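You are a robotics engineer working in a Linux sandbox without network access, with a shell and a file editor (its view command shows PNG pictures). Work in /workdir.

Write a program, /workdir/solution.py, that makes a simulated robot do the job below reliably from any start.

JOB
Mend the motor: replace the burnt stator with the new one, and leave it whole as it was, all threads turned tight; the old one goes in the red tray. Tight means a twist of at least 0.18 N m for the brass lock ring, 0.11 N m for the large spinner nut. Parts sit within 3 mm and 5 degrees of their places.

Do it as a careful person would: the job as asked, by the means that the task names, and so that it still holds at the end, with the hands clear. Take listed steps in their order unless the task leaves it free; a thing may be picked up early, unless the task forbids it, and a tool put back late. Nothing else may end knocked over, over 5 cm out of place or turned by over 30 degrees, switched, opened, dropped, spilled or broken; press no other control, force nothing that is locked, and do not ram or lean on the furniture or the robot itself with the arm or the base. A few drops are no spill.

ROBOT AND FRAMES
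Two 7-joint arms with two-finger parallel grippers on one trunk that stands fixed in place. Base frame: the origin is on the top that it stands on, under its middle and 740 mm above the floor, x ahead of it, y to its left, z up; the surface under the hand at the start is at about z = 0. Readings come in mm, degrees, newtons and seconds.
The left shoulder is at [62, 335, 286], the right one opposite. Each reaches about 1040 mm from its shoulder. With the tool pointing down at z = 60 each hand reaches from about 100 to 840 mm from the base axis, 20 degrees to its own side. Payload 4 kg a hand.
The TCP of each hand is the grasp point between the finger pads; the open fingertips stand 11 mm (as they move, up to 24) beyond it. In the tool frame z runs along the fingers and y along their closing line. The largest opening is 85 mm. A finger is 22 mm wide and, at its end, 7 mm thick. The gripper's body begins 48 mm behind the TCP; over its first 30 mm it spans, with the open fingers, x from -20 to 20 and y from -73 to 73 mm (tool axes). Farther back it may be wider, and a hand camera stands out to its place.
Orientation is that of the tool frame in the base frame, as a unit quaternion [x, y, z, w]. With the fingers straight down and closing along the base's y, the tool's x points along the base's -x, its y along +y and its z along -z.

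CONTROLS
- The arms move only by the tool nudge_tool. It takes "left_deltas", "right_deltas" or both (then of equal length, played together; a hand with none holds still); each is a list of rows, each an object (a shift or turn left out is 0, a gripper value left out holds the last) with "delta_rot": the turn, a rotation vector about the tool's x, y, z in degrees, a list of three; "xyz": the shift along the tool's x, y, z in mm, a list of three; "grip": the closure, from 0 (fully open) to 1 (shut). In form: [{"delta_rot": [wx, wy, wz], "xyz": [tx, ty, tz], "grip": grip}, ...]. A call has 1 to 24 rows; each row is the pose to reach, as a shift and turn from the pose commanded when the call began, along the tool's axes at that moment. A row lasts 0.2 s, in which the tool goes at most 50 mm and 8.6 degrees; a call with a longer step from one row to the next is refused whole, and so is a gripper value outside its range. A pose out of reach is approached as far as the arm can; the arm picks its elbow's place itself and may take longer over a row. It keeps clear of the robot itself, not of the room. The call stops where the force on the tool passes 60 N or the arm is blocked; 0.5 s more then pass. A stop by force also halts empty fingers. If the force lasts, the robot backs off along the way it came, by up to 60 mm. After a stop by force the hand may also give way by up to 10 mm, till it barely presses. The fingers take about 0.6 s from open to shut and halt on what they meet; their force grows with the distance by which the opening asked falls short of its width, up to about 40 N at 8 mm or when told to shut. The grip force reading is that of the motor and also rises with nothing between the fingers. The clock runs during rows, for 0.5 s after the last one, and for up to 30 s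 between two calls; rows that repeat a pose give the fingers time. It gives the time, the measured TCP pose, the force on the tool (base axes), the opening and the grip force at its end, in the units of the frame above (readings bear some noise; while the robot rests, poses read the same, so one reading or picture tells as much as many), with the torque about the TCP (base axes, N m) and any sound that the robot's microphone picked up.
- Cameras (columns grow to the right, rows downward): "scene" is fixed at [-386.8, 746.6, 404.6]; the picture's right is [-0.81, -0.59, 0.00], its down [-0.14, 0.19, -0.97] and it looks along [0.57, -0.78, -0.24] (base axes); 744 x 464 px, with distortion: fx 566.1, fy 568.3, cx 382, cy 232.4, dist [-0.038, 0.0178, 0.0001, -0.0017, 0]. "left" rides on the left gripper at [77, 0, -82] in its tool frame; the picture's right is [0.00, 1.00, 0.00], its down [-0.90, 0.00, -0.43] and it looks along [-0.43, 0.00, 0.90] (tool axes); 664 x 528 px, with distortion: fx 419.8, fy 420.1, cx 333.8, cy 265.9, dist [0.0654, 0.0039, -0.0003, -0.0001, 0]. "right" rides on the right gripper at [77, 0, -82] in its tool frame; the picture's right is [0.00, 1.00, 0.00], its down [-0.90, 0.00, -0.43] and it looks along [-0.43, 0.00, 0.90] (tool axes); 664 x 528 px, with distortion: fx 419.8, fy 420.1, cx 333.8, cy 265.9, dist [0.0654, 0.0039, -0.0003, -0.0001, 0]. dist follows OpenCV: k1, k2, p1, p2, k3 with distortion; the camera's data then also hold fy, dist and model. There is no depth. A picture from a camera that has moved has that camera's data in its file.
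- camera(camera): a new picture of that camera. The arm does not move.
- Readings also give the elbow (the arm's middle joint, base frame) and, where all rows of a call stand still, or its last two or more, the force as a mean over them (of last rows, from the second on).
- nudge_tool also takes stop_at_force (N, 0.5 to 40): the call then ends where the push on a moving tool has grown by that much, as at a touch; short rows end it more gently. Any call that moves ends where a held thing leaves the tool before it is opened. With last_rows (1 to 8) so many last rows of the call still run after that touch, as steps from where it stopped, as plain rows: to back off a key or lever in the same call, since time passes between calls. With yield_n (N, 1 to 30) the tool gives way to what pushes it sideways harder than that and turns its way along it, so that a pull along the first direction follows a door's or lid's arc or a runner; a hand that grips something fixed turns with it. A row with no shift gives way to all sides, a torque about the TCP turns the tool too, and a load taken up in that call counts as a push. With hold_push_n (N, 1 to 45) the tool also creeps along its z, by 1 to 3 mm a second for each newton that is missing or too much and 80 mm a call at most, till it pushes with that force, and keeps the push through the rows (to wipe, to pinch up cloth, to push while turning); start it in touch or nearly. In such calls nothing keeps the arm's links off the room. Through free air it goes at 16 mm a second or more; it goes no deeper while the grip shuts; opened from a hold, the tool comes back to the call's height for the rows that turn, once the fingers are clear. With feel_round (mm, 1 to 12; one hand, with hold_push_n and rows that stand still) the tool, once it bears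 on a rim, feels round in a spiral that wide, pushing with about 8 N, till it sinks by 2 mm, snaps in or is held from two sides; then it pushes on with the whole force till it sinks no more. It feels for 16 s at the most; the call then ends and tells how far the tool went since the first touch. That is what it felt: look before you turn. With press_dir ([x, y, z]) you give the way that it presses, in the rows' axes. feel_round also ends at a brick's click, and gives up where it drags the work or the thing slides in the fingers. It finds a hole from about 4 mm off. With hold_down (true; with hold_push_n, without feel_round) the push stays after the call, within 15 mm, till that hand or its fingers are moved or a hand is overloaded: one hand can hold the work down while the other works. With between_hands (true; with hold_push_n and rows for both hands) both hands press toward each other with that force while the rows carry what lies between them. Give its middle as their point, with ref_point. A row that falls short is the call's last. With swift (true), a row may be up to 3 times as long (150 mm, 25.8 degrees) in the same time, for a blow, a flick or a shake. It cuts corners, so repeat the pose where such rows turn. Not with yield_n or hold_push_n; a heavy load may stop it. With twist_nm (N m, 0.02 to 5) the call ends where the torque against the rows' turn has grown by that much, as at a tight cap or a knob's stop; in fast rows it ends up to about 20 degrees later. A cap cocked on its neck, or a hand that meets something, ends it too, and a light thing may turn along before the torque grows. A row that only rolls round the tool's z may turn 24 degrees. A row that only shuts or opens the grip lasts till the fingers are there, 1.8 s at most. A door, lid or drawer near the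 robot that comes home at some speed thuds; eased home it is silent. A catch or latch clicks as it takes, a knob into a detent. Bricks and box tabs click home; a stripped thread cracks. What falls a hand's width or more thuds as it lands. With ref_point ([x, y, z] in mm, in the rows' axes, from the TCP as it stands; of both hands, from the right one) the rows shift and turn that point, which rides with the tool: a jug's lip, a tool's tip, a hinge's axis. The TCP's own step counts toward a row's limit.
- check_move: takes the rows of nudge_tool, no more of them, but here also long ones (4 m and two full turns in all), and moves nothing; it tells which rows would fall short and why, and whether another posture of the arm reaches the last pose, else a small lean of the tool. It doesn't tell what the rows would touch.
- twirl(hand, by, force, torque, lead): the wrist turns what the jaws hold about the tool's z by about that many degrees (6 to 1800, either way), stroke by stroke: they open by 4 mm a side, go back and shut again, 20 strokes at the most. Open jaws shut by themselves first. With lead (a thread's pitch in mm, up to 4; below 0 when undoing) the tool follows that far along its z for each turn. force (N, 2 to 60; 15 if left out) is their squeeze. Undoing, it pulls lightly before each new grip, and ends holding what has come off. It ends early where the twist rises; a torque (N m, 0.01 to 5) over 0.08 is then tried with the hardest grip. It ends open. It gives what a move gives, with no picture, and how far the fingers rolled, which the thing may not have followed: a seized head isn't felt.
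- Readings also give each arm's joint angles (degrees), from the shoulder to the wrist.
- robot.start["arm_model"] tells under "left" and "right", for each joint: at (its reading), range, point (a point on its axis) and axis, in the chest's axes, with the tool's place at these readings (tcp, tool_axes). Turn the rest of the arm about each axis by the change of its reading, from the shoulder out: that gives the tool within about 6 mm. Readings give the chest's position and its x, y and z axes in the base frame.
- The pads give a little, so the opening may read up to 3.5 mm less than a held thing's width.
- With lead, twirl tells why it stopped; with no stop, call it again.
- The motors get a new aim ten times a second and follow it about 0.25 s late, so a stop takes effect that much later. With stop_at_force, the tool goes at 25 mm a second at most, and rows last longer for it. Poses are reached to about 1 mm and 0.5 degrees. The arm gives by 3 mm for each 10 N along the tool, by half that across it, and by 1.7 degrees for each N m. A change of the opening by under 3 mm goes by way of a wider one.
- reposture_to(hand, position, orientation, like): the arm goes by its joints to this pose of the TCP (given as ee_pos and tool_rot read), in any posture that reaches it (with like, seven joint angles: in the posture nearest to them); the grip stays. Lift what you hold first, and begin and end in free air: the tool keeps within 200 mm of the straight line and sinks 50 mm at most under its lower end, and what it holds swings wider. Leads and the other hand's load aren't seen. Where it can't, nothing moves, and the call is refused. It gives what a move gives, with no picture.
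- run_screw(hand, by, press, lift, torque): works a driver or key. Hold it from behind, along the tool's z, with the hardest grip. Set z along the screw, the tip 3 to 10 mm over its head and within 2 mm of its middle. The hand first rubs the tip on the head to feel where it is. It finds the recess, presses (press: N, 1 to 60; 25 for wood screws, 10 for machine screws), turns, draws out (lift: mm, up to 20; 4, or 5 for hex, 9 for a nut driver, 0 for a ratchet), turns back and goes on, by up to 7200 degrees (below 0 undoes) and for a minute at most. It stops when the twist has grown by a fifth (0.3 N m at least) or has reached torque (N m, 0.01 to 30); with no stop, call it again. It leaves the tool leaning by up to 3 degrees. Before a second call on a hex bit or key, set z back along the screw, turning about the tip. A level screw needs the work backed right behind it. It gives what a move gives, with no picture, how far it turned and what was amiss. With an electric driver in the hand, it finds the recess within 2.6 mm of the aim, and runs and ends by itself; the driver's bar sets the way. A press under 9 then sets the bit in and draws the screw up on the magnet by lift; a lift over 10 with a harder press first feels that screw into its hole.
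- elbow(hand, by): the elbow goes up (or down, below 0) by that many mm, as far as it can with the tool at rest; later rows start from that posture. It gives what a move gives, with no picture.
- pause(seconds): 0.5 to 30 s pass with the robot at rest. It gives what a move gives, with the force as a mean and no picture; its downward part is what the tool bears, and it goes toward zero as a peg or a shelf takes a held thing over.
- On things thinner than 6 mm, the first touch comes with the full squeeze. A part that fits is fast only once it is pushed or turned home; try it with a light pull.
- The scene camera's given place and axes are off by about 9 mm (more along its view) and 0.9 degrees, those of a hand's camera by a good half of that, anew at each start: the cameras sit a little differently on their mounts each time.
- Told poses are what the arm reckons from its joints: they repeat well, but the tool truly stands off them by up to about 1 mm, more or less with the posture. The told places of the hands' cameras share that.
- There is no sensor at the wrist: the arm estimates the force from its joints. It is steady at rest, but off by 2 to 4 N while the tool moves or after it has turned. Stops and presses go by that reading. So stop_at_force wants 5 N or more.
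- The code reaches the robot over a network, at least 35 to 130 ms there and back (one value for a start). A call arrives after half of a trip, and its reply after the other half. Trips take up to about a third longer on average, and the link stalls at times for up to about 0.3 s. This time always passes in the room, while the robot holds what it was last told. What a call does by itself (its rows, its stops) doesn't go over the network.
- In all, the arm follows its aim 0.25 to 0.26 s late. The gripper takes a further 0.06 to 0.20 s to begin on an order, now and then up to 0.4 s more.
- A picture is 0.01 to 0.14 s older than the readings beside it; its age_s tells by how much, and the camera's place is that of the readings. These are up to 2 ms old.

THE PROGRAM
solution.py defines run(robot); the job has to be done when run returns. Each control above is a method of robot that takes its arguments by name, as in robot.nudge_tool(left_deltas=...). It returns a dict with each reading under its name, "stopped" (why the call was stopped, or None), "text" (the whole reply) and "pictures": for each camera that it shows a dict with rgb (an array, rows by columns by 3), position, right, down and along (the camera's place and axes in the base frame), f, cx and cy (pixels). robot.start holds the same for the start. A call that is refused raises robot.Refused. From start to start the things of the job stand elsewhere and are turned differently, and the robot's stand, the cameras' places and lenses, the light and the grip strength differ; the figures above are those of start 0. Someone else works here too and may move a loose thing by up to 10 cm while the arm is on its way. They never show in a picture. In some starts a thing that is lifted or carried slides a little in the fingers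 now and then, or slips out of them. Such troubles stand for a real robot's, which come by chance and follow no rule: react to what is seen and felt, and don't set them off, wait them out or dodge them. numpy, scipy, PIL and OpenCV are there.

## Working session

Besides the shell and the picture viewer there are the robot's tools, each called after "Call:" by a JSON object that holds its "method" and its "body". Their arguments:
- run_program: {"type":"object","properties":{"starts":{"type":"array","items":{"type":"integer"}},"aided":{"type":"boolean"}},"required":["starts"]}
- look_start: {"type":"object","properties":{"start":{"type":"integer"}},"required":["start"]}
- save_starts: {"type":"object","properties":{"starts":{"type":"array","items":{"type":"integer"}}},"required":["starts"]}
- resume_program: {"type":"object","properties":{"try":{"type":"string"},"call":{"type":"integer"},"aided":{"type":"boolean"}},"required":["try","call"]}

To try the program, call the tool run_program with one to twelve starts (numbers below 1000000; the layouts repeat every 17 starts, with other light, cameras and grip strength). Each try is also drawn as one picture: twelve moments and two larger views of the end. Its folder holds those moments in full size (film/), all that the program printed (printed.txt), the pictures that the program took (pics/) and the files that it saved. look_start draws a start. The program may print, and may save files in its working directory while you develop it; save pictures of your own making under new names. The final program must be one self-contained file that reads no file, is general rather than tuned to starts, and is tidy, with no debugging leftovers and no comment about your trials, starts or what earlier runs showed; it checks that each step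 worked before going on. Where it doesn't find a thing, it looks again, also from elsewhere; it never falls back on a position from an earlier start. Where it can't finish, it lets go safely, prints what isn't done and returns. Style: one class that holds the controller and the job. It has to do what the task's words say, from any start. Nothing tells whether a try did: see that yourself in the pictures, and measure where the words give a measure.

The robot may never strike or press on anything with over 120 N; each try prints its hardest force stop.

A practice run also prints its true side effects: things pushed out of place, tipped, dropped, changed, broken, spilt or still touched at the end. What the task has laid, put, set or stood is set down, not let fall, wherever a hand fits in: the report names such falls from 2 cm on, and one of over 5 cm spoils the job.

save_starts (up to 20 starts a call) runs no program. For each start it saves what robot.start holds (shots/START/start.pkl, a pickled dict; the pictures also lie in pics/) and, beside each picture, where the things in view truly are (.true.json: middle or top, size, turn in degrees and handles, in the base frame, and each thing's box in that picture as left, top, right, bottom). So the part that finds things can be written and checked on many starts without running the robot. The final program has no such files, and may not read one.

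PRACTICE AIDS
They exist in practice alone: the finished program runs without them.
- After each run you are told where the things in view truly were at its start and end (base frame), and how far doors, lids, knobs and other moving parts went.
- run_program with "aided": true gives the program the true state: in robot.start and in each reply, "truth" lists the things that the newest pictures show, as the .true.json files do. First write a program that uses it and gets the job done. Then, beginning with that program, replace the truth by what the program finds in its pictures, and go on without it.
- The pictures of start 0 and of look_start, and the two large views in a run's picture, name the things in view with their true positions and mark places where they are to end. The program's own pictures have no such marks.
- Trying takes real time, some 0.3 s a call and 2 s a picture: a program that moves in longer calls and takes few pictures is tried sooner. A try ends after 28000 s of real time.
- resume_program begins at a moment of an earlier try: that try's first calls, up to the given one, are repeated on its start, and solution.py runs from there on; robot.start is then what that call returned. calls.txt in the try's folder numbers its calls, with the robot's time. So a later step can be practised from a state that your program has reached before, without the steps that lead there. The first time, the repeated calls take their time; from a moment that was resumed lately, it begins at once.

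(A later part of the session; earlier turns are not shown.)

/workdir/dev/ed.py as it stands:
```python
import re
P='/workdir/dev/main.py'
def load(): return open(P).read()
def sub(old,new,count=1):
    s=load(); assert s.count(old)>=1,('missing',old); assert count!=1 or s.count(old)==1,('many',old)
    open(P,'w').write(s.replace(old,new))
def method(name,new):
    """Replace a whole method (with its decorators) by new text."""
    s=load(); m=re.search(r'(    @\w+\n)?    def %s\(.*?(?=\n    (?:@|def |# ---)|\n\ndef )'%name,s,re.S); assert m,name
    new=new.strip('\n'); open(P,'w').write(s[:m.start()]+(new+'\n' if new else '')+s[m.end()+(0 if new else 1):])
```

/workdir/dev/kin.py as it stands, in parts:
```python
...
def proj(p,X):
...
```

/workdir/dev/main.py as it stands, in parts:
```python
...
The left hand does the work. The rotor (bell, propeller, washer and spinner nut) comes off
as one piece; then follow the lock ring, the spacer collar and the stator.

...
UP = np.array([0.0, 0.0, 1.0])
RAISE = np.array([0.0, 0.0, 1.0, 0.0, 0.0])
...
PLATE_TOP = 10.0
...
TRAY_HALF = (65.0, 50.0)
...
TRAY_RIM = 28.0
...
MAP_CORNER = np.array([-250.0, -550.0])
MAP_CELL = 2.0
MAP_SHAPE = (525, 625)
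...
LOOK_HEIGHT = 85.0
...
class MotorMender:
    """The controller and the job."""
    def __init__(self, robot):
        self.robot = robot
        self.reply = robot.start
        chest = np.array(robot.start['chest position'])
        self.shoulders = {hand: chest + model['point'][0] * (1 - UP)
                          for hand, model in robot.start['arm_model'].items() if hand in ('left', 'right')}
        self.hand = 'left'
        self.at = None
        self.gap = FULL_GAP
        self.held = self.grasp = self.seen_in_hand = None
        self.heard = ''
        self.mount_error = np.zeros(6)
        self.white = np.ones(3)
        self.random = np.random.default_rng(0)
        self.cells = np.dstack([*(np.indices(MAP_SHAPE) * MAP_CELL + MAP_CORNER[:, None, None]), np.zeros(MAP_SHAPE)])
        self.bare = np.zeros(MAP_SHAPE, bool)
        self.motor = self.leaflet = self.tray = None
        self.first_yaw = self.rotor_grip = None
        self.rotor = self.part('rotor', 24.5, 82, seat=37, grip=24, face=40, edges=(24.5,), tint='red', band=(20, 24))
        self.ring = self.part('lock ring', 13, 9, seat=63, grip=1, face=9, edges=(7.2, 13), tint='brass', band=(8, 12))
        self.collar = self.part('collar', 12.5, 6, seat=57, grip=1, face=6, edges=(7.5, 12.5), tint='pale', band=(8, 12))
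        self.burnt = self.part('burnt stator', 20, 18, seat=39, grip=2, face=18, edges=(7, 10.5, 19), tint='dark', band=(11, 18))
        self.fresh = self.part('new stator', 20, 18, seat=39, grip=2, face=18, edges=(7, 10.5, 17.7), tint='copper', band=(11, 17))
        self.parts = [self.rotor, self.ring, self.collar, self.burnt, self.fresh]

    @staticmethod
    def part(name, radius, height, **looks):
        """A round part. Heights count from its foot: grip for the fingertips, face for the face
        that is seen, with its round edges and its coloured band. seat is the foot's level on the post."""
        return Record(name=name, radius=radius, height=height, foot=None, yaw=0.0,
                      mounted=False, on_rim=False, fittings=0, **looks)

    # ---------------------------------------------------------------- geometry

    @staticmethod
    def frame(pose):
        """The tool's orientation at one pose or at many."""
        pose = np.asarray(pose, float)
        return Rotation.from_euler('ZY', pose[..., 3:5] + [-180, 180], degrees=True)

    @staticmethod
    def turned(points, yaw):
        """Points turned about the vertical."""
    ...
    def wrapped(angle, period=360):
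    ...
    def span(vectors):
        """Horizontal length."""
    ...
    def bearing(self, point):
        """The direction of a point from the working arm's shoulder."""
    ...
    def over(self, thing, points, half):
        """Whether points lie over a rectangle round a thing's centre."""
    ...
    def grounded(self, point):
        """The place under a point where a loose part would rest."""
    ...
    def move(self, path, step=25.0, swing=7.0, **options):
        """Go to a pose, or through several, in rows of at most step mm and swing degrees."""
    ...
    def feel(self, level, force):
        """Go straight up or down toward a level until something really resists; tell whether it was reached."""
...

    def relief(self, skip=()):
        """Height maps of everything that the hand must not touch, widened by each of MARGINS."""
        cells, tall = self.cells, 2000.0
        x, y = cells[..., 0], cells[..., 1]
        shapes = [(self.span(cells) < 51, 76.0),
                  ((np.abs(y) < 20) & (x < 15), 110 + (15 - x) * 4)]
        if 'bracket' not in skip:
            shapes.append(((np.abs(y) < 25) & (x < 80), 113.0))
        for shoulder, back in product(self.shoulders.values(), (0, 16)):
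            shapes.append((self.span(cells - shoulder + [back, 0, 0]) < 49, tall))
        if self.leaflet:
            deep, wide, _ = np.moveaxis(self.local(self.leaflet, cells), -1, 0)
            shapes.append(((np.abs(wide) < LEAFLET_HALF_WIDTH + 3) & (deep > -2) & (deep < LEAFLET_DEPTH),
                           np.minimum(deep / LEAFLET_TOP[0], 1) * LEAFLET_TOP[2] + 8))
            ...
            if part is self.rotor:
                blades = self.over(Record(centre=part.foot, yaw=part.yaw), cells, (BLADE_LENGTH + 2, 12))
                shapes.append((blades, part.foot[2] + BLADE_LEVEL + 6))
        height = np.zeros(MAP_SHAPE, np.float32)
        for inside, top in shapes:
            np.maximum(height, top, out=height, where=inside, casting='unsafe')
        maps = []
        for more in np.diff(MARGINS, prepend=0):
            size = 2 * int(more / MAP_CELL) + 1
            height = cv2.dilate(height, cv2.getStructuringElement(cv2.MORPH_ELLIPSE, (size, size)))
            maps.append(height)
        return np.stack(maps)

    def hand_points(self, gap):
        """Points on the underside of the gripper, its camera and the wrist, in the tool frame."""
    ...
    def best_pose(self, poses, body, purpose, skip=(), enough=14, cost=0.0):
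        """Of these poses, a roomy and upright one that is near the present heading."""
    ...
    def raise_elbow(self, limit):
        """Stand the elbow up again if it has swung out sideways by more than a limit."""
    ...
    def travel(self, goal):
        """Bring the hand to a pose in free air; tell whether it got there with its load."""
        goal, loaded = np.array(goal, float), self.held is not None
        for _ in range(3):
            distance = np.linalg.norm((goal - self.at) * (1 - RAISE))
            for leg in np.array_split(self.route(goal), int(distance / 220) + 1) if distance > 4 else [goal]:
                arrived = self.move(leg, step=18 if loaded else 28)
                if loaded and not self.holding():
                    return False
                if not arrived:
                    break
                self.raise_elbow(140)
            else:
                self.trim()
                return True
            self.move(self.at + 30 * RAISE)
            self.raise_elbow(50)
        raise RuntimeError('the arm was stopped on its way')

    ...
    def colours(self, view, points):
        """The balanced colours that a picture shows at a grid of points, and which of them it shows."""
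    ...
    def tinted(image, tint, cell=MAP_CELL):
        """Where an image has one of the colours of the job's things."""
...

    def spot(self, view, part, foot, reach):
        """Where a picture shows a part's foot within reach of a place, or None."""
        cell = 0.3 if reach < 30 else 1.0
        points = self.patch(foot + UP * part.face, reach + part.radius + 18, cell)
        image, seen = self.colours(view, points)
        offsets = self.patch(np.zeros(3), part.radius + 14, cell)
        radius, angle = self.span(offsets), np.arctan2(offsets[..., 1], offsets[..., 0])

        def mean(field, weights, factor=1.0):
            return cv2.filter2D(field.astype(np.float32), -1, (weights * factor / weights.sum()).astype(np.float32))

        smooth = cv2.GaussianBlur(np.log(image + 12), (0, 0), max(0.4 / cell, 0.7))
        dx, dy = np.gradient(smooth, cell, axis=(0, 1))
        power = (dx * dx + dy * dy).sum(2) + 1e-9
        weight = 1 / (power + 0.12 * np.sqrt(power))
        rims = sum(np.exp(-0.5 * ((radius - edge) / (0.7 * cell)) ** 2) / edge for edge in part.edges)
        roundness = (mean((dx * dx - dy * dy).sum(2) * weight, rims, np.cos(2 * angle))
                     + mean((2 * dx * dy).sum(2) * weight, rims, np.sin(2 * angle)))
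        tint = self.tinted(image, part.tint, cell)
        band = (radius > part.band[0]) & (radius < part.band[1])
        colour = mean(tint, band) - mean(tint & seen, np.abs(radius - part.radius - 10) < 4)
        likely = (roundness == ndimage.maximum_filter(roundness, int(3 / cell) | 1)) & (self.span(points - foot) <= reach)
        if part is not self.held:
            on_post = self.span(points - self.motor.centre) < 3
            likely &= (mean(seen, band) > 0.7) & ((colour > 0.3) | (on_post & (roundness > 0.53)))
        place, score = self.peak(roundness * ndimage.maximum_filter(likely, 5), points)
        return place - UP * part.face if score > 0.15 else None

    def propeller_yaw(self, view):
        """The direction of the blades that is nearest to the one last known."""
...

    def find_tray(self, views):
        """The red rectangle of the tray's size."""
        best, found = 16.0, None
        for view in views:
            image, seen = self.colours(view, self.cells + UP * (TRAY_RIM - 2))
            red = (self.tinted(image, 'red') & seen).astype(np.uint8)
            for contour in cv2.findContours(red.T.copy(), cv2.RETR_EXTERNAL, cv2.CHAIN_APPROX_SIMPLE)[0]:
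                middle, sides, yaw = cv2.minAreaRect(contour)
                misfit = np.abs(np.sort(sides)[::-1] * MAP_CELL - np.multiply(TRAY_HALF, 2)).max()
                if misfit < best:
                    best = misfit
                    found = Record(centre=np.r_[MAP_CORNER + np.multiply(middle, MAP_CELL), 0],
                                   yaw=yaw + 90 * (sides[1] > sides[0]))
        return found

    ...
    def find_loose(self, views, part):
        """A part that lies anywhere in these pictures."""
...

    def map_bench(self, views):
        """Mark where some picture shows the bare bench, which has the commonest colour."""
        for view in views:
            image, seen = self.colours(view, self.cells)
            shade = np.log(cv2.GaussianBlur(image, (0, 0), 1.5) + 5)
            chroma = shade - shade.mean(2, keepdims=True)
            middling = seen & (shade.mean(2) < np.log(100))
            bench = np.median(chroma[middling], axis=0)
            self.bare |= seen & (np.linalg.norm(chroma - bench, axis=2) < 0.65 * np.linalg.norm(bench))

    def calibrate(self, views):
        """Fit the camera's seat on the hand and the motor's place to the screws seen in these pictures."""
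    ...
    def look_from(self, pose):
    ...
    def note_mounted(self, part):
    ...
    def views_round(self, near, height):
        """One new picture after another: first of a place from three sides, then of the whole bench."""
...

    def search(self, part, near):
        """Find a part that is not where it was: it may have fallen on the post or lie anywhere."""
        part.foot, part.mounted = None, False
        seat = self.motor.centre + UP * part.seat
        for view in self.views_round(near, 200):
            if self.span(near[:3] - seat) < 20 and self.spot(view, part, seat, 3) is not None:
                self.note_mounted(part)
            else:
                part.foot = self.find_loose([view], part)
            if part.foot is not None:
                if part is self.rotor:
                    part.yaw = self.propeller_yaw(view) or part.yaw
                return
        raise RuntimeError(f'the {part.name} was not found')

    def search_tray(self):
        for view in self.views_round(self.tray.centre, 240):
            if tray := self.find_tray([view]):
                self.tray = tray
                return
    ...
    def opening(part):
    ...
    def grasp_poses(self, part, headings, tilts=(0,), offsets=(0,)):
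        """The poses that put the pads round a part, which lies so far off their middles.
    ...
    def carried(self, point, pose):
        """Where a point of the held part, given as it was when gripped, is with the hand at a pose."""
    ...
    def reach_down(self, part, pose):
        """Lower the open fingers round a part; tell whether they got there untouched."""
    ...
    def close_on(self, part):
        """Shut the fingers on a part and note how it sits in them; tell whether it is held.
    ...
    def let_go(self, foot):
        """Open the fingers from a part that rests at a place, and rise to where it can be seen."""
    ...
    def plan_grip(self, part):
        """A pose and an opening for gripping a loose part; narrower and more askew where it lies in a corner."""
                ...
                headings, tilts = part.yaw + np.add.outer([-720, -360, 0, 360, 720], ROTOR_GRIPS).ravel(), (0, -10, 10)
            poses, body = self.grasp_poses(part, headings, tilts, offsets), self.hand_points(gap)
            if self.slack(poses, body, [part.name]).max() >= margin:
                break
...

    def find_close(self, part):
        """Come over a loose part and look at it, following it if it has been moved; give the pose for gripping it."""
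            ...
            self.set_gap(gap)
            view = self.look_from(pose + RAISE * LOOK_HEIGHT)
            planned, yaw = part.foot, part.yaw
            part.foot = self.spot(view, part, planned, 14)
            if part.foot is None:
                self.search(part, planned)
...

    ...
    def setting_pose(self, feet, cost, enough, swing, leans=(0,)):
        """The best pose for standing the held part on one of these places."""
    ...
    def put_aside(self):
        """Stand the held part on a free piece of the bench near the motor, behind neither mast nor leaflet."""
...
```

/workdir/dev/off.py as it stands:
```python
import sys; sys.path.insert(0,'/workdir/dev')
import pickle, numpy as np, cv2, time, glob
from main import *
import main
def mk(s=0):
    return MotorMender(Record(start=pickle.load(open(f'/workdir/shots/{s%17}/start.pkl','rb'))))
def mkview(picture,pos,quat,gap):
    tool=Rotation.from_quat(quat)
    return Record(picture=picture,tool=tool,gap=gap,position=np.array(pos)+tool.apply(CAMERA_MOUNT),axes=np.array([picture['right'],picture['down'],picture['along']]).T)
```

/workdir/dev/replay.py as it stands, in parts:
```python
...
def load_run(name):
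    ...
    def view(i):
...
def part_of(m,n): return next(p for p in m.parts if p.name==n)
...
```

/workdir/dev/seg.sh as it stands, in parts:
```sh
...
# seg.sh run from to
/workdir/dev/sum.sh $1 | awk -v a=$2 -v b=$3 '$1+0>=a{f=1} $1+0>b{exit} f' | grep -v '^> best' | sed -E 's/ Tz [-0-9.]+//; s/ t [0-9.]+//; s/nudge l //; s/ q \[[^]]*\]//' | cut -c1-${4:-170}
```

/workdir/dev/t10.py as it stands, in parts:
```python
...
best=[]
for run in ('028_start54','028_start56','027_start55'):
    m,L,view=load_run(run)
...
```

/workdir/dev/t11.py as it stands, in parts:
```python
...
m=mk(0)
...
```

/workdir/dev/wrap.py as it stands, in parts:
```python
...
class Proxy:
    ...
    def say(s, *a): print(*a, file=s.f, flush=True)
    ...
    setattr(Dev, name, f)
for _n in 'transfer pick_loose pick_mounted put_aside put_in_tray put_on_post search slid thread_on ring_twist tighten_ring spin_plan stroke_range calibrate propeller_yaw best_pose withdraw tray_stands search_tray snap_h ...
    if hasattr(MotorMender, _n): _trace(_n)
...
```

```bash
cd /workdir; for p in "pic 18" "pic 29" "pic 38"; do grep -A18 "camera $p" runs/029_start1/log.txt | sed -E 's/ Tz [-0-9.]+//; s/ t [0-9.]+//; s/nudge l //' | grep -v -E '^[<>]|SPOT' | head -8 | cut -c1-220; done
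```

```text
128 camera pic 18
129 10  [563.0, -69.1, 96.4] az -113.9 F [3.0, 0.9, 0.0] gap 54.1 gf 0.0 q [26, 55, -6, 62, -18, 62, 93] the left forearm leant on something, up to 27 N stops so far: 1 stopped in row 5 (left hand): the arm was blocked (
130 7  [557.0, -80.8, 101.2] az -115.2 F [2.1, 0.0, 1.1] gap 53.6 gf 0.0 q [24, 55, -9, 63, -20, 61, 96] the left forearm leant on something, up to 54 N hardest press of base, trunk or arm so far: 41 N stops so far: 2 st
131 17 {'stop_at_force': 12} [553.2, -80.4, 101.8] az -115.3 F [-0.6, -0.7, 0.5] gap 54.1 gf 0.1 q [24, 55, -9, 63, -20, 62, 96] the left forearm leant on something, up to 60 N hardest press of base, trunk or arm so far:
132 1  [548.8, -78.6, 102.0] az -115.2 F [0.7, -0.6, -0.6] gap 0.0 gf 24.2 q [24, 55, -9, 63, -20, 63, 95] the left forearm leant on something, up to 54 N hardest press of base, trunk or arm so far: 60 N stops so far: 4 
133 19  [542.4, -93.6, 105.9] az -116.6 F [0.4, 0.3, 0.4] gap 0.0 gf 23.9 q [21, 56, -14, 65, -23, 60, 100] the left forearm leant on something, up to 52 N hardest press of base, trunk or arm so far: 60 N stops so far: 5
134 15 {'stop_at_force': 7} [538.5, -92.7, 105.1] az -116.7 F [-0.7, -1.1, -0.2] gap 0.0 gf 24.0 q [21, 56, -14, 65, -23, 61, 100] the left forearm leant on something, up to 57 N hardest press of base, trunk or arm so fa
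135 1  [532.7, -88.8, 104.4] az -116.5 F [0.1, -1.9, -0.2] gap 54.1 gf 0.1 q [21, 56, -13, 65, -23, 62, 99] the left forearm leant on something, up to 61 N hardest press of base, trunk or arm so far: 60 N stops so far: 7
186 camera pic 29
187 10  [566.7, -42.3, 96.3] az -112.1 F [-2.5, -0.3, -1.9] gap 39.2 gf 0.0 q [23, 54, -8, 65, -16, 60, 92] the left forearm leant on something, up to 40 N hardest press of base, trunk or arm so far: 60 N stops so far: 1
188 7  [561.6, -51.4, 97.9] az -113.0 F [-1.1, -0.2, -2.5] gap 39.2 gf 0.0 q [21, 54, -10, 66, -18, 59, 95] the left forearm leant on something, up to 40 N hardest press of base, trunk or arm so far: 60 N stops so far: 1
189 16 {'stop_at_force': 12} [563.6, -54.6, 97.6] az -113.2 F [0.3, -0.4, 1.2] gap 39.2 gf 0.0 q [21, 54, -11, 66, -18, 59, 95] the left forearm leant on something, up to 57 N hardest press of base, trunk or arm so far: 
190 1  [559.9, -52.0, 97.2] az -113.1 F [1.0, -0.7, 1.3] gap 0.0 gf 24.8 q [21, 54, -11, 66, -17, 60, 95] the left forearm leant on something, up to 55 N hardest press of base, trunk or arm so far: 60 N stops so far: 14
191 20  [559.0, -55.3, 97.7] az -113.3 F [0.5, -0.1, 2.2] gap 0.0 gf 24.3 q [21, 54, -11, 67, -18, 59, 95] the left forearm leant on something, up to 60 N hardest press of base, trunk or arm so far: 60 N stops so far: 15
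192 15 {'stop_at_force': 7} [562.6, -54.9, 97.8] az -113.2 F [-0.5, 2.0, -0.7] gap 0.0 gf 24.8 q [20, 54, -11, 66, -18, 59, 95] the left forearm leant on something, up to 53 N hardest press of base, trunk or arm so far: 
193 1  [558.9, -53.2, 95.8] az -113.1 F [0.5, 0.2, -1.0] gap 38.7 gf 0.0 q [21, 54, -11, 66, -18, 59, 95] the left forearm leant on something, up to 55 N hardest press of base, trunk or arm so far: 60 N stops so far: 16
239 camera pic 38
240 10  [565.0, -70.6, 100.0] az -113.8 F [-0.2, -0.5, 0.4] gap 40.0 gf 0.0 q [24, 56, -13, 60, -9, 62, 86] the left forearm leant on something, up to 24 N hardest press of base, trunk or arm so far: 63 N stops so far: 2
241 7  [553.7, -89.7, 107.5] az -116.1 F [0.0, 1.1, -1.7] gap 40.0 gf 0.1 q [21, 56, -18, 62, -12, 60, 92] the left forearm leant on something, up to 73 N hardest press of base, trunk or arm so far: 63 N stops so far: 22
242 18 {'stop_at_force': 12} [549.6, -86.6, 106.5] az -116.2 F [0.3, -1.0, 2.1] gap 40.0 gf 0.1 q [21, 56, -18, 63, -12, 61, 91] the left forearm leant on something, up to 55 N hardest press of base, trunk or arm so far:
243 18 {'stop_at_force': 12} [543.5, -86.6, 106.3] az -116.3 F [-0.8, 1.3, -0.8] gap 40.0 gf 0.0 q [21, 56, -18, 62, -12, 62, 91] the left forearm leant on something, up to 81 N hardest press of base, trunk or arm so far
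244 1  [540.0, -83.4, 105.9] az -116.3 F [0.0, 2.4, -1.4] gap 0.0 gf 25.3 q [21, 56, -18, 62, -12, 63, 90] the left forearm leant on something, up to 57 N hardest press of base, trunk or arm so far: 78 N stops so far: 25
245 19  [537.2, -89.1, 106.5] az -116.8 F [1.7, 1.9, -0.1] gap 0.0 gf 25.5 q [20, 56, -19, 63, -13, 62, 92] the left forearm leant on something, up to 30 N hardest press of base, trunk or arm so far: 78 N stops so far: 2
246 17 {'stop_at_force': 7} [537.6, -90.9, 65.7] az -117.0 F [-0.9, 0.0, -0.5] gap 0.0 gf 25.9 q [19, 59, -20, 66, -13, 56, 95] the left forearm leant on something, up to 7 N hardest press of base, trunk or arm so far: 7
```

```bash
cd /workdir; ls runs/029_start1/film; grep -l "leant" runs/*/log.txt; grep -m1 "leant" runs/029_start1/log.txt; grep -c leant runs/029_start16/log.txt
```

```text
00_0s.png
01_32s.png
02_68s.png
03_104s.png
04_133s.png
05_166s.png
06_211s.png
07_268s.png
08_335s.png
09_447s.png
10_553s.png
11_668s.png
runs/029_start1/log.txt
runs/029_start16/log.txt
129 nudge l 10  t 261.6 [563.0, -69.1, 96.4] az -113.9 F [3.0, 0.9, 0.0] Tz -0.07 gap 54.1 gf 0.0 q [26, 55, -6, 62, -18, 62, 93] the left forearm leant on something, up to 27 N stops so far: 1 stopped in row 5 (left hand): the arm was blocked (forearm on something outside); the commanded pose is now the measured one
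47
```

View /workdir/runs/029_start1/film.png

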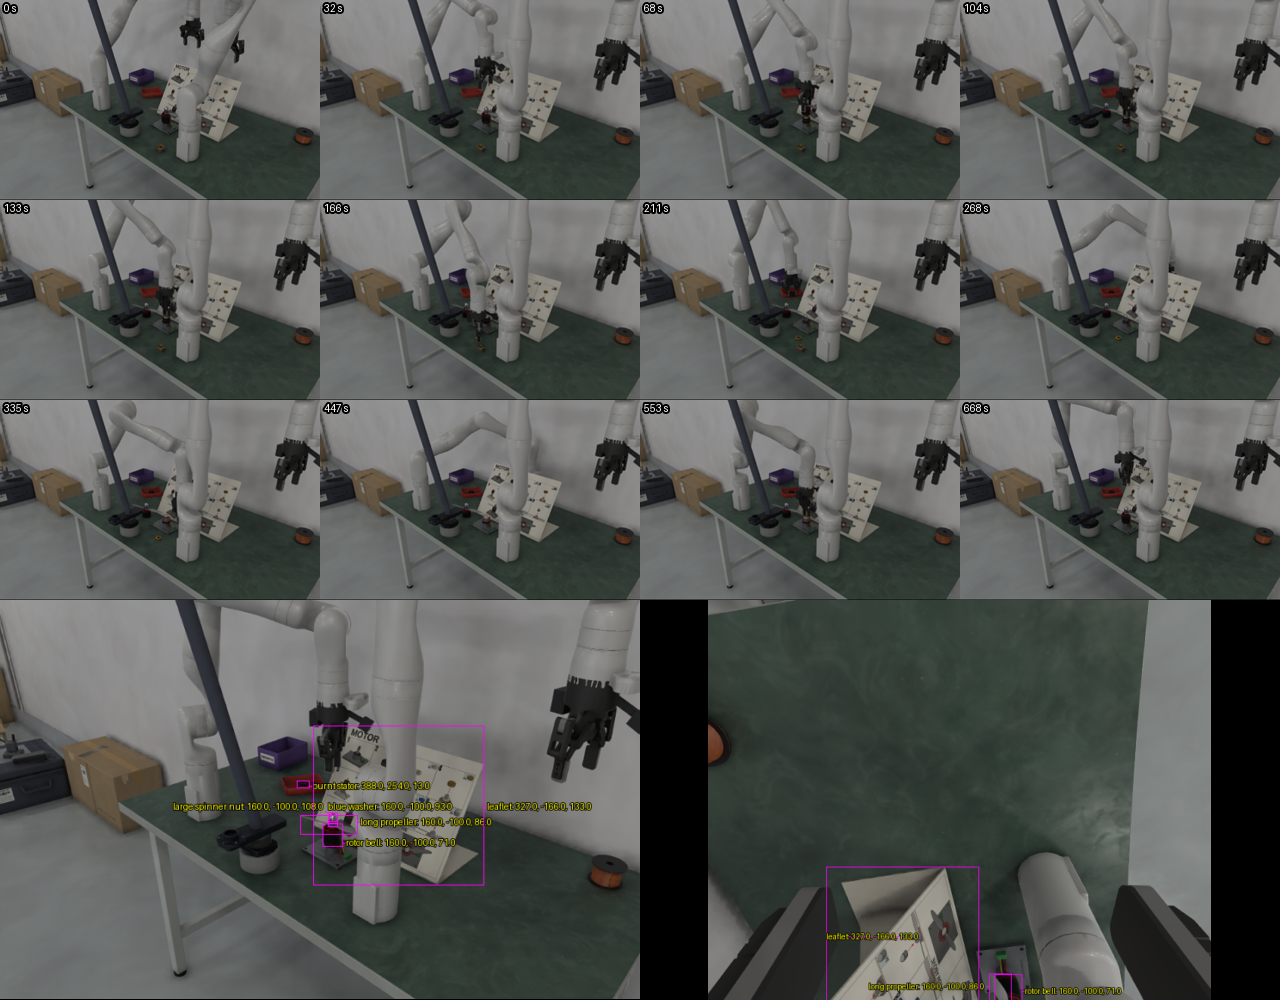

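```bash
cd /workdir/dev; export OMP_NUM_THREADS=1; cat > t13.py <<'E'
from replay import *
import os
for d in sorted(glob.glob('/workdir/runs/02[467]_*')):
    n=os.path.basename(d); m,L,view=load_run(n)
    m.map_bench([view(i) for i in range(3)])
    c=m.bare.sum(1); x=m.cells[:,0,0]
    lab,k=ndimage.label(ndimage.binary_opening(m.bare,iterations=3)); big=lab==np.argmax(np.bincount(lab.ravel())[1:])+1
    print(n,int(n.split('start')[1])%17,'motor',m.motor.centre[:2],'tray',m.tray.centre[:2],'end',[x[c>t].max()-round(m.motor.centre[0]) for t in (0,10,50,100)],x[big.any(1)].max()-round(m.motor.centre[0]))
E
python3 t13.py
```

```text
024_start21 4 motor [160.2   0.1] tray [405.6 252.5] end [np.float64(466.0), np.float64(466.0), np.float64(466.0), np.float64(466.0)] 466.0
024_start22 5 motor [ 160.1 -100.2] tray [417. 267.] end [np.float64(470.0), np.float64(468.0), np.float64(468.0), np.float64(468.0)] 470.0
024_start26 9 motor [110.2  49.9] tray [382.6 353.2] end [np.float64(468.0), np.float64(468.0), np.float64(468.0), np.float64(468.0)] 468.0
024_start28 11 motor [110.5  50.6] tray [470.2 408.4] end [np.float64(468.0), np.float64(468.0), np.float64(468.0), np.float64(468.0)] 468.0
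024_start30 13 motor [ 60.4 -99.4] tray [294.3 279.8] end [np.float64(468.0), np.float64(468.0), np.float64(468.0), np.float64(468.0)] 468.0
024_start31 14 motor [ 160.3 -199.7] tray [409.4 229.2] end [np.float64(468.0), np.float64(468.0), np.float64(468.0), np.float64(468.0)] 468.0
024_start33 16 motor [110.2  50. ] tray [331.1 383.4] end [np.float64(470.0), np.float64(470.0), np.float64(468.0), np.float64(468.0)] 470.0
024_start35 1 motor [ 160.3 -100.1] tray [388.  253.8] end [np.float64(468.0), np.float64(468.0), np.float64(468.0), np.float64(468.0)] 468.0
024_start40 6 motor [110.  -50.3] tray [330.5 305.6] end [np.float64(468.0), np.float64(468.0), np.float64(466.0), np.float64(466.0)] 468.0
024_start47 13 motor [  60.5 -100.4] tray [294.5 278.4] end [np.float64(467.0), np.float64(467.0), np.float64(467.0), np.float64(467.0)] 467.0
024_start50 16 motor [110.5  50.5] tray [330.4 383.7] end [np.float64(469.0), np.float64(467.0), np.float64(467.0), np.float64(467.0)] 469.0
024_start64 13 motor [ 60.4 -99.8] tray [294.6 279.5] end [np.float64(470.0), np.float64(470.0), np.float64(468.0), np.float64(468.0)] 470.0
026_start34 0 motor [160.  -99.2] tray [394.4 269.7] end [np.float64(468.0), np.float64(468.0), np.float64(468.0), np.float64(466.0)] 468.0
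026_start36 2 motor [ 160.2 -100.4] tray [417.9 235.6] end [np.float64(470.0), np.float64(468.0), np.float64(468.0), np.float64(468.0)] 470.0
026_start37 3 motor [160.3   0.3] tray [353.4 284.3] end [np.float64(470.0), np.float64(468.0), np.float64(468.0), np.float64(468.0)] 470.0
026_start38 4 motor [160.2  -0.4] tray [405.2 253. ] end [np.float64(468.0), np.float64(468.0), np.float64(468.0), np.float64(468.0)] 468.0
026_start39 5 motor [159.1 -99.5] tray [416. 266.] end [np.float64(469.0), np.float64(469.0), np.float64(469.0), np.float64(469.0)] 469.0
026_start41 7 motor [160.    0.8] tray [437.6 407.6] end [np.float64(470.0), np.float64(470.0), np.float64(470.0), np.float64(468.0)] 470.0
026_start42 8 motor [158.9   1. ] tray [359.  401.4] end [np.float64(469.0), np.float64(469.0), np.float64(469.0), np.float64(469.0)] 469.0
026_start43 9 motor [110.2  49.7] tray [382.8 352.9] end [np.float64(468.0), np.float64(468.0), np.float64(468.0), np.float64(468.0)] 468.0
026_start44 10 motor [ 160.2 -100.5] tray [439.2 159.8] end [np.float64(468.0), np.float64(468.0), np.float64(468.0), np.float64(468.0)] 468.0
026_start45 11 motor [110.3  50.1] tray [470.8 407.6] end [np.float64(470.0), np.float64(470.0), np.float64(468.0), np.float64(468.0)] 470.0
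026_start46 12 motor [159.8  -0. ] tray [424.9 373.1] end [np.float64(470.0), np.float64(468.0), np.float64(468.0), np.float64(468.0)] 470.0
026_start48 14 motor [ 159.8 -199.6] tray [407.3 228.1] end [np.float64(466.0), np.float64(466.0), np.float64(466.0), np.float64(466.0)] 466.0
027_start51 0 motor [ 160.3 -100.2] tray [395.4 269.4] end [np.float64(470.0), np.float64(470.0), np.float64(470.0), np.float64(468.0)] 470.0
027_start52 1 motor [160.6 -99.1] tray [387.1 253.6] end [np.float64(467.0), np.float64(467.0), np.float64(467.0), np.float64(467.0)] 467.0
027_start53 2 motor [ 159.8 -100.2] tray [416.6 236. ] end [np.float64(468.0), np.float64(468.0), np.float64(466.0), np.float64(466.0)] 468.0
027_start54 3 motor [160.3   0.2] tray [353.4 283.4] end [np.float64(468.0), np.float64(468.0), np.float64(468.0), np.float64(468.0)] 468.0
027_start55 4 motor [159.6  -1. ] tray [405.  252.7] end [np.float64(468.0), np.float64(468.0), np.float64(468.0), np.float64(468.0)] 468.0
027_start56 5 motor [159.9 -99.9] tray [416.5 265.5] end [np.float64(468.0), np.float64(468.0), np.float64(468.0), np.float64(468.0)] 468.0
027_start57 6 motor [110.  -49.4] tray [330.1 305.5] end [np.float64(468.0), np.float64(466.0), np.float64(466.0), np.float64(466.0)] 468.0
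027_start58 7 motor [159.8  -0. ] tray [437.7 409. ] end [np.float64(468.0), np.float64(468.0), np.float64(468.0), np.float64(468.0)] 468.0
027_start59 8 motor [159.9   0.7] tray [358.4 402.3] end [np.float64(468.0), np.float64(468.0), np.float64(468.0), np.float64(468.0)] 468.0
027_start60 9 motor [110.2  50.4] tray [383.  353.6] end [np.float64(468.0), np.float64(468.0), np.float64(468.0), np.float64(468.0)] 468.0
027_start61 10 motor [ 160.  -100.2] tray [438.6 159.9] end [np.float64(468.0), np.float64(468.0), np.float64(468.0), np.float64(466.0)] 468.0
027_start65 14 motor [ 159.6 -200.4] tray [409.6 228.6] end [np.float64(470.0), np.float64(468.0), np.float64(468.0), np.float64(466.0)] 470.0
```

```bash
cd /workdir/dev; export OMP_NUM_THREADS=1; cp main.py main_v2.py; cat > /tmp/p.py <<'E'
import sys; sys.path.insert(0,'/workdir/dev')
from ed import *
sub("""        self.bare = np.zeros(MAP_SHAPE, bool)
""","""        self.bare = np.zeros(MAP_SHAPE, bool)
        self.wall = np.inf
""")
sub("""        shapes = [(self.span(cells) < 51, 76.0),
""","""        shapes = [(x > self.wall, tall),
                  (self.span(cells) < 51, 76.0),
""")
sub('''        """Mark where some picture shows the bare bench, which has the commonest colour."""''',
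    '''        """Mark where some picture shows the bare bench, which has the commonest colour and ends at a wall."""''')
sub("""            self.bare |= seen & (np.linalg.norm(chroma - bench, axis=2) < 0.65 * np.linalg.norm(bench))
""","""            self.bare |= seen & (np.linalg.norm(chroma - bench, axis=2) < 0.65 * np.linalg.norm(bench))
        self.wall = self.cells[self.bare][:, 0].max() + 10
""")
sub("""    def map_bench(self, views):
""",'''    def find_on_rim(self, views, part):
        """A fallen part that stands on its rim: from above, a strip of its colour as long as the part is wide.
        The strip gives the direction of the part's axis too."""
        steepest, found = 0.6, None
        free = (self.bare | self.over(self.motor, self.cells, (50, 65))) & (self.relief([part.name])[0] <= PLATE_TOP)
        for view in views:
            image, seen = self.colours(view, self.cells + UP * part.radius)
            tint = (self.tinted(image, part.tint) & seen).astype(np.uint8)
            for middle, length, width, yaw in self.rectangles(cv2.morphologyEx(tint, cv2.MORPH_CLOSE, self.disc(10))):
                slant = self.span(middle - view.position) / view.position[2]
                if (slant < steepest and 1.3 < length / part.radius < 2.4 and width < 0.8 * length
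                        and free[self.span(self.cells - middle) < 4].all()):
                    steepest, found, part.yaw = slant, self.grounded(middle), yaw + 90
        return found

    def map_bench(self, views):
''')
method('find_tray','''    def find_tray(self, views):
        """The red rectangle of the tray's size."""
        best, found = 16.0, None
        for view in views:
            image, seen = self.colours(view, self.cells + UP * (TRAY_RIM - 2))
            for middle, length, width, yaw in self.rectangles(self.tinted(image, 'red') & seen):
                misfit = max(abs(length - 2 * TRAY_HALF[0]), abs(width - 2 * TRAY_HALF[1]))
                if misfit < best:
                    best, found = misfit, Record(centre=middle, yaw=yaw)
        return found
''')
sub("""    def spot(self, view, part, foot, reach):
""",'''    @staticmethod
    def rectangles(mask):
        """The middle, length, width and direction of each patch in a mask of the map."""
        outlines, _ = cv2.findContours(mask.T.astype(np.uint8, order='C'), cv2.RETR_EXTERNAL, cv2.CHAIN_APPROX_SIMPLE)
        for middle, sides, yaw in map(cv2.minAreaRect, outlines):
            yield (np.r_[MAP_CORNER + np.multiply(middle, MAP_CELL), 0], max(sides) * MAP_CELL, min(sides) * MAP_CELL,
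                   yaw + 90 * (sides[1] > sides[0]))

    def spot(self, view, part, foot, reach):
''')
sub("""            size = 2 * int(more / MAP_CELL) + 1
            height = cv2.dilate(height, cv2.getStructuringElement(cv2.MORPH_ELLIPSE, (size, size)))
""","""            height = cv2.dilate(height, self.disc(more))
""")
sub("""    def relief(self, skip=()):
""",'''    @staticmethod
    def disc(radius):
        return cv2.getStructuringElement(cv2.MORPH_ELLIPSE, (2 * int(radius / MAP_CELL) + 1,) * 2)

    def relief(self, skip=()):
''')
E
python3 /tmp/p.py; cat > t14.py <<'E'
from replay import *
for run,name,idx in (('028_start54','new stator',range(18,28)),('027_start56','lock ring',range(10,20))):
    m,L,view=load_run(run); m.map_bench([view(i) for i in range(3)]); p=part_of(m,name)
    for i in idx:
        t=[x[5] for x in L['spots'] if x[0]==i and x[1]==name][0]
        f=m.find_on_rim([view(i)],p); print(run,i,f,f is not None and round(p.yaw)%180,t['centre'],t['yaw'], 'slant %.2f'%(m.span(view(i).position-t['centre'])/view(i).position[2]))
E
python3 t14.py
```

```text
028_start54 18 [  96.2 -161.1    0. ] 132 [92.0, -157.0, 19.0] -140.0 slant 0.32
028_start54 19 [  96.4 -161.1    0. ] 126 [92.0, -157.0, 19.0] -140.0 slant 0.31
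028_start54 20 None False [92.0, -157.0, 19.0] -140.0 slant 0.20
028_start54 21 [  91.4 -156.5    0. ] 131 [92.0, -157.0, 19.0] -140.0 slant 0.14
028_start54 22 None False [92.0, -157.0, 19.0] -140.0 slant 0.61
028_start54 23 None False [92.0, -157.0, 19.0] -140.0 slant 1.16
028_start54 24 None False [92.0, -157.0, 19.0] -140.0 slant 1.29
028_start54 25 None False [92.0, -157.0, 19.0] -140.0 slant 0.71
028_start54 26 None False [92.0, -157.0, 19.0] -140.0 slant 0.26
028_start54 27 [  96.5 -161.5    0. ] 108 [92.0, -157.0, 19.0] -140.0 slant 0.55
027_start56 10 [ 123. -120.   10.] 63 [121.0, -124.0, 22.0] -22.0 slant 0.32
027_start56 11 None False [121.0, -124.0, 22.0] -22.0 slant 0.38
027_start56 12 [ 126. -121.   10.] 90 [121.0, -124.0, 22.0] -22.0 slant 0.35
027_start56 13 [ 126.5 -121.5   10. ] 72 [121.0, -124.0, 22.0] -22.0 slant 0.37
027_start56 14 [ 122.6 -116.2   10. ] 117 [118.0, -118.0, 22.0] 28.0 slant 0.36
027_start56 15 None False [118.0, -117.0, 22.0] 28.0 slant 0.50
027_start56 16 [ 123.4 -116.8   10. ] 117 [118.0, -119.0, 22.0] 27.0 slant 0.38
027_start56 17 [ 122.6 -116.2   10. ] 117 [118.0, -117.0, 22.0] 27.0 slant 0.38
027_start56 18 [ 124.2 -114.4   10. ] 117 [117.0, -117.0, 22.0] 27.0 slant 0.50
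027_start56 19 [ 124.6 -115.2   10. ] 117 [118.0, -118.0, 22.0] 27.0 slant 0.50
```

```bash
cd /workdir/dev; export OMP_NUM_THREADS=1; cat > /tmp/p.py <<'E'
import sys; sys.path.insert(0,'/workdir/dev')
from ed import *
method('search','''    def search(self, part, near):
        """Find a part that is not where it was: it may have fallen on the post, lie anywhere or stand on its rim."""
        part.foot, part.mounted, part.on_rim = None, False, False
        seat, views = self.motor.centre + UP * part.seat, []
        for view in self.views_round(near, 200):
            if self.span(near[:3] - seat) < 20 and self.spot(view, part, seat, 3) is not None:
                self.note_mounted(part)
            else:
                part.foot = self.find_loose([view], part)
            if part.foot is not None:
                if part is self.rotor:
                    part.yaw = self.propeller_yaw(view) or part.yaw
                return
            views.append(view)
        if part is not self.rotor:
            part.foot, part.on_rim = self.find_on_rim(views, part), True
        if part.foot is None:
            raise RuntimeError(f'the {part.name} was not found')
''')
sub("""            poses, body = self.grasp_poses(part, headings, tilts, offsets), self.hand_points(gap)
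""","""            elif part.on_rim:
                headings = headings[np.abs(self.wrapped(headings - part.yaw, 180)) < 20]
            poses, body = self.grasp_poses(part, headings, tilts, offsets), self.hand_points(gap)
""")
sub("""            view = self.look_from(pose + RAISE * LOOK_HEIGHT)
            planned, yaw""","""            view = self.look_from(pose + RAISE * LOOK_HEIGHT)
            if part.on_rim:
                return pose
            planned, yaw""")
sub("slant, self.grounded(middle), yaw + 90","slant, self.grounded(middle), yaw")
sub('''as long as the part is wide.
        The strip gives the direction of the part's axis too."""''','''as long as the part is wide."""''')
sub("""            self.move(self.at + 30 * RAISE)
            self.raise_elbow(50)""","""            self.move(np.r_[self.at[:4], self.at[4] / 2] + RAISE * 30)
            self.raise_elbow(50)""")
E
python3 /tmp/p.py; cat > e6.py <<'E'

_transfer = MotorMender.transfer
def stand_up(s, part):
    s.robot.say('STAND', part.name)
    s.find_close(part)
    b = s.bearing(part.foot); H = b + np.r_[np.arange(-120, -59, 5), np.arange(60, 121, 5)]
    pose = s.best_pose(np.vstack([s.grasp_poses(part, H, [t], [o]) for t, o in ((-45, 8), (45, -8))]), s.hand_points(s.opening(part)), 'x', [part.name])
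    s.travel(pose + RAISE * 60)
    if not (s.reach_down(part, pose) and s.close_on(part)): s.move(s.at + 60 * RAISE); return
    s.move(s.at + 50 * RAISE)
    room = ndimage.distance_transform_edt(s.bare & (s.relief()[0] == 0))[::8, ::8] * MAP_CELL
    feet = s.cells[::8, ::8]; away = s.span(feet - part.foot); k = (room > 35) & (away < 200) & (feet[..., 0] > 40) & (feet[..., 0] < 300)
    pose = s.setting_pose(feet[k], 0.05 * away[k], 14, 30, [-2 * pose[4]])
    s.travel(pose + RAISE * 30); s.feel(pose[2] - 1, 7)
    s.let_go(s.grounded(s.carried(part.foot, pose))); part.foot = None
    s.robot.say('STOOD', part.name)
def transfer(s, part, put):
    if put == s.put_in_tray: _transfer(s, part, s.put_aside)
    if put != s.put_aside and part is not s.rotor:
        try: stand_up(s, part)
        except RuntimeError as e:
            s.robot.say('FAILED', e)
            if s.held: s.put_aside()
    return _transfer(s, part, put)
MotorMender.transfer = transfer
E
sed -i "s/ tighten_nut tip_over'/ tighten_nut tip_over find_on_rim'/" wrap.py; cat main.py wrap.py e6.py > ../solution.py
```

```text
(no output)
```

Call:
{"method": "run_program", "body": {"starts": [3,4,7,11,12,16], "aided": true}}

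```text
start 3: the program ran to its end; ended at 477 s after 251 calls; force stops 0; side effects: none; picture: runs/030_start3/film.png
truly, at the start (base frame, mm): new stator middle [148.0, -181.0, 9.0], turned 175.0 degrees; long propeller middle [160.0, 0.0, 86.0], turned -75.0 degrees; blue washer middle [160.0, 0.0, 93.0], turned -90.0 degrees; brass lock ring middle [160.0, 0.0, 67.0], turned -90.0 degrees; rotor bell middle [160.0, 0.0, 71.0], turned -90.0 degrees; large spinner nut middle [160.0, 0.0, 108.0], turned -90.0 degrees; burnt stator middle [160.0, 0.0, 48.0], turned -90.0 degrees; scrap top [353.0, 284.0, 4.0], turned 175.0 degrees; leaflet middle [422.0, -13.0, 133.0], turned -83.0 degrees; red tray middle [353.0, 284.0, 14.0], turned 175.0 degrees
truly, at the end (base frame, mm): new stator middle [160.0, 0.0, 48.0], turned 163.0 degrees; white spacer collar middle [270.0, -65.0, 12.0], turned -60.0 degrees; long propeller middle [229.0, 121.0, 49.0], turned -75.0 degrees; blue washer middle [229.0, 121.0, 56.0], turned -90.0 degrees; brass lock ring middle [198.0, -118.0, 5.0], turned -28.0 degrees; rotor bell middle [229.0, 121.0, 34.0], turned -90.0 degrees; large spinner nut middle [229.0, 121.0, 71.0], turned -90.0 degrees; leaflet middle [422.0, -13.0, 133.0], turned -83.0 degrees
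Stopped: there is no room to grip the collar. Not done: fit the collar, fit the lock ring, tighten the lock ring, fit the rotor, tighten the spinner nut.
calls 251 pics 49 cpu 41

start 4: the program ran to its end; ended at 729 s after 395 calls; force stops 0; side effects: none; picture: runs/030_start4/film.png
truly, at the start (base frame, mm): new stator middle [36.0, -190.0, 9.0], turned -73.0 degrees; long propeller middle [160.0, 0.0, 86.0], turned -75.0 degrees; blue washer middle [160.0, 0.0, 93.0], turned -90.0 degrees; rotor bell middle [160.0, 0.0, 71.0], turned -90.0 degrees; large spinner nut middle [160.0, 0.0, 108.0], turned -90.0 degrees; scrap top [405.0, 252.0, 4.0], turned 139.0 degrees; leaflet middle [443.0, -114.0, 133.0], turned -84.0 degrees; red tray middle [405.0, 252.0, 14.0], turned 139.0 degrees
truly, at the end (base frame, mm): new stator middle [160.0, 0.0, 48.0], turned -70.0 degrees; white spacer collar middle [160.0, 0.0, 60.0], turned -26.0 degrees; long propeller middle [160.0, 0.0, 86.0], turned -76.0 degrees; blue washer middle [160.0, 0.0, 93.0], turned -91.0 degrees; brass lock ring middle [160.0, 0.0, 67.0], turned -32.0 degrees; rotor bell middle [160.0, 0.0, 71.0], turned -91.0 degrees; large spinner nut middle [160.0, 0.0, 108.0], turned -91.0 degrees; burnt stator middle [407.0, 252.0, 13.0], turned 124.0 degrees; leaflet middle [443.0, -114.0, 133.0], turned -84.0 degrees; red tray middle [405.0, 252.0, 14.0], turned 139.0 degrees
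The lock ring held 0.41 N m.
The spinner nut held 0.15 N m.
The motor is mended.
calls 395 pics 66 cpu 51

start 7: the program ran to its end; ended at 515 s after 273 calls; force stops 0; side effects: none; picture: runs/030_start7/film.png
truly, at the start (base frame, mm): new stator middle [21.0, -212.0, 9.0], turned 48.0 degrees; long propeller middle [160.0, 0.0, 86.0], turned -75.0 degrees; blue washer middle [160.0, 0.0, 93.0], turned -90.0 degrees; rotor bell middle [160.0, 0.0, 71.0], turned -90.0 degrees; large spinner nut middle [160.0, 0.0, 108.0], turned -90.0 degrees; scrap top [438.0, 409.0, 4.0], turned -162.0 degrees; leaflet middle [370.0, 14.0, 133.0], turned -96.0 degrees; red tray middle [438.0, 409.0, 14.0], turned -162.0 degrees
truly, at the end (base frame, mm): new stator middle [50.0, -110.0, 20.0], turned 145.0 degrees; white spacer collar middle [86.0, -148.0, 3.0], turned -153.0 degrees; long propeller middle [164.0, -118.0, 49.0], turned -45.0 degrees; blue washer middle [164.0, -118.0, 56.0], turned -60.0 degrees; brass lock ring middle [213.0, 107.0, 5.0], turned -75.0 degrees; rotor bell middle [164.0, -118.0, 34.0], turned -60.0 degrees; large spinner nut middle [164.0, -118.0, 71.0], turned -60.0 degrees; burnt stator middle [437.0, 409.0, 13.0], turned -59.0 degrees; scrap top [438.0, 409.0, 4.0], turned -162.0 degrees; leaflet middle [370.0, 14.0, 133.0], turned -96.0 degrees
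Stopped: the new stator was not found from close by. Not done: fit the new stator, fit the collar, fit the lock ring, tighten the lock ring, fit the rotor, tighten the spinner nut.
calls 273 pics 63 cpu 52

start 11: the program ran to its end; ended at 436 s after 234 calls; force stops 0; side effects: none; picture: runs/030_start11/film.png
truly, at the start (base frame, mm): new stator middle [37.0, -120.0, 9.0], turned 7.0 degrees; long propeller middle [110.0, 50.0, 86.0], turned -75.0 degrees; blue washer middle [110.0, 50.0, 93.0], turned -90.0 degrees; rotor bell middle [110.0, 50.0, 71.0], turned -90.0 degrees; large spinner nut middle [110.0, 50.0, 108.0], turned -90.0 degrees; scrap top [471.0, 409.0, 4.0], turned 153.0 degrees; purple stock bin middle [450.0, 630.0, 35.0], turned -86.0 degrees; leaflet middle [349.0, 66.0, 133.0], turned -73.0 degrees; red tray middle [471.0, 409.0, 14.0], turned 153.0 degrees
truly, at the end (base frame, mm): new stator middle [163.0, -173.0, 20.0], turned 27.0 degrees; white spacer collar middle [119.0, -166.0, 3.0], turned -59.0 degrees; long propeller middle [215.0, -22.0, 49.0], turned -75.0 degrees; blue washer middle [215.0, -22.0, 56.0], turned -90.0 degrees; brass lock ring middle [150.0, -102.0, 5.0], turned -176.0 degrees; rotor bell middle [215.0, -22.0, 34.0], turned -90.0 degrees; large spinner nut middle [215.0, -22.0, 71.0], turned -90.0 degrees; burnt stator middle [470.0, 409.0, 13.0], turned 90.0 degrees; scrap top [471.0, 409.0, 4.0], turned 153.0 degrees; orange wire reel middle [480.0, -510.0, 25.0], turned -90.0 degrees
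Stopped: there is no room to look. Not done: fit the new stator, fit the collar, fit the lock ring, tighten the lock ring, fit the rotor, tighten the spinner nut.
calls 234 pics 39 cpu 35

start 12: the program ran to its end; ended at 472 s after 253 calls; force stops 0; side effects: none; picture: runs/030_start12/film.png
truly, at the start (base frame, mm): new stator middle [34.0, -103.0, 9.0], turned 74.0 degrees; long propeller middle [160.0, 0.0, 86.0], turned -75.0 degrees; blue washer middle [160.0, 0.0, 93.0], turned -90.0 degrees; rotor bell middle [160.0, 0.0, 71.0], turned -90.0 degrees; large spinner nut middle [160.0, 0.0, 108.0], turned -90.0 degrees; scrap top [425.0, 373.0, 4.0], turned -171.0 degrees; leaflet middle [449.0, 23.0, 133.0], turned -83.0 degrees; red tray middle [425.0, 373.0, 14.0], turned -171.0 degrees; purple stock bin middle [500.0, 580.0, 35.0], turned -86.0 degrees
truly, at the end (base frame, mm): new stator middle [160.0, 0.0, 48.0], turned -34.0 degrees; white spacer collar middle [160.0, 0.0, 60.0], turned -109.0 degrees; long propeller middle [278.0, -7.0, 49.0], turned -75.0 degrees; blue washer middle [278.0, -7.0, 56.0], turned -90.0 degrees; brass lock ring middle [149.0, -120.0, 5.0], turned -41.0 degrees; rotor bell middle [278.0, -7.0, 34.0], turned -90.0 degrees; large spinner nut middle [278.0, -7.0, 71.0], turned -90.0 degrees; burnt stator middle [432.0, 368.0, 24.0], turned -148.0 degrees; scrap top [425.0, 373.0, 4.0], turned -171.0 degrees; leaflet middle [449.0, 23.0, 133.0], turned -83.0 degrees
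Stopped: there is no room to set the lock ring down. Not done: fit the lock ring, tighten the lock ring, fit the rotor, tighten the spinner nut.
calls 253 pics 50 cpu 44

start 16: the program ran to its end; ended at 442 s after 247 calls; force stops 0; side effects: none; picture: runs/030_start16/film.png
truly, at the start (base frame, mm): new stator middle [84.0, -185.0, 9.0], turned -66.0 degrees; long propeller middle [110.0, 50.0, 86.0], turned -75.0 degrees; blue washer middle [110.0, 50.0, 93.0], turned -90.0 degrees; rotor bell middle [110.0, 50.0, 71.0], turned -90.0 degrees; large spinner nut middle [110.0, 50.0, 108.0], turned -90.0 degrees; scrap top [330.0, 383.0, 4.0], turned -175.0 degrees; leaflet middle [291.0, 64.0, 133.0], turned -85.0 degrees; red tray middle [330.0, 383.0, 14.0], turned -175.0 degrees; purple stock bin middle [450.0, 630.0, 35.0], turned -86.0 degrees
truly, at the end (base frame, mm): new stator middle [110.0, 51.0, 48.0], turned -63.0 degrees; white spacer collar middle [227.0, -230.0, 12.0], turned -106.0 degrees; long propeller middle [150.0, -85.0, 49.0], turned -105.0 degrees; blue washer middle [150.0, -85.0, 56.0], turned -120.0 degrees; brass lock ring middle [22.0, -134.0, 5.0], turned 154.0 degrees; rotor bell middle [150.0, -85.0, 34.0], turned -120.0 degrees; large spinner nut middle [150.0, -85.0, 71.0], turned -120.0 degrees; leaflet middle [291.0, 64.0, 133.0], turned -85.0 degrees
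Stopped: there is no room to grip the collar. Not done: fit the collar, fit the lock ring, tighten the lock ring, fit the rotor, tighten the spinner nut.
calls 247 pics 38 cpu 34
```

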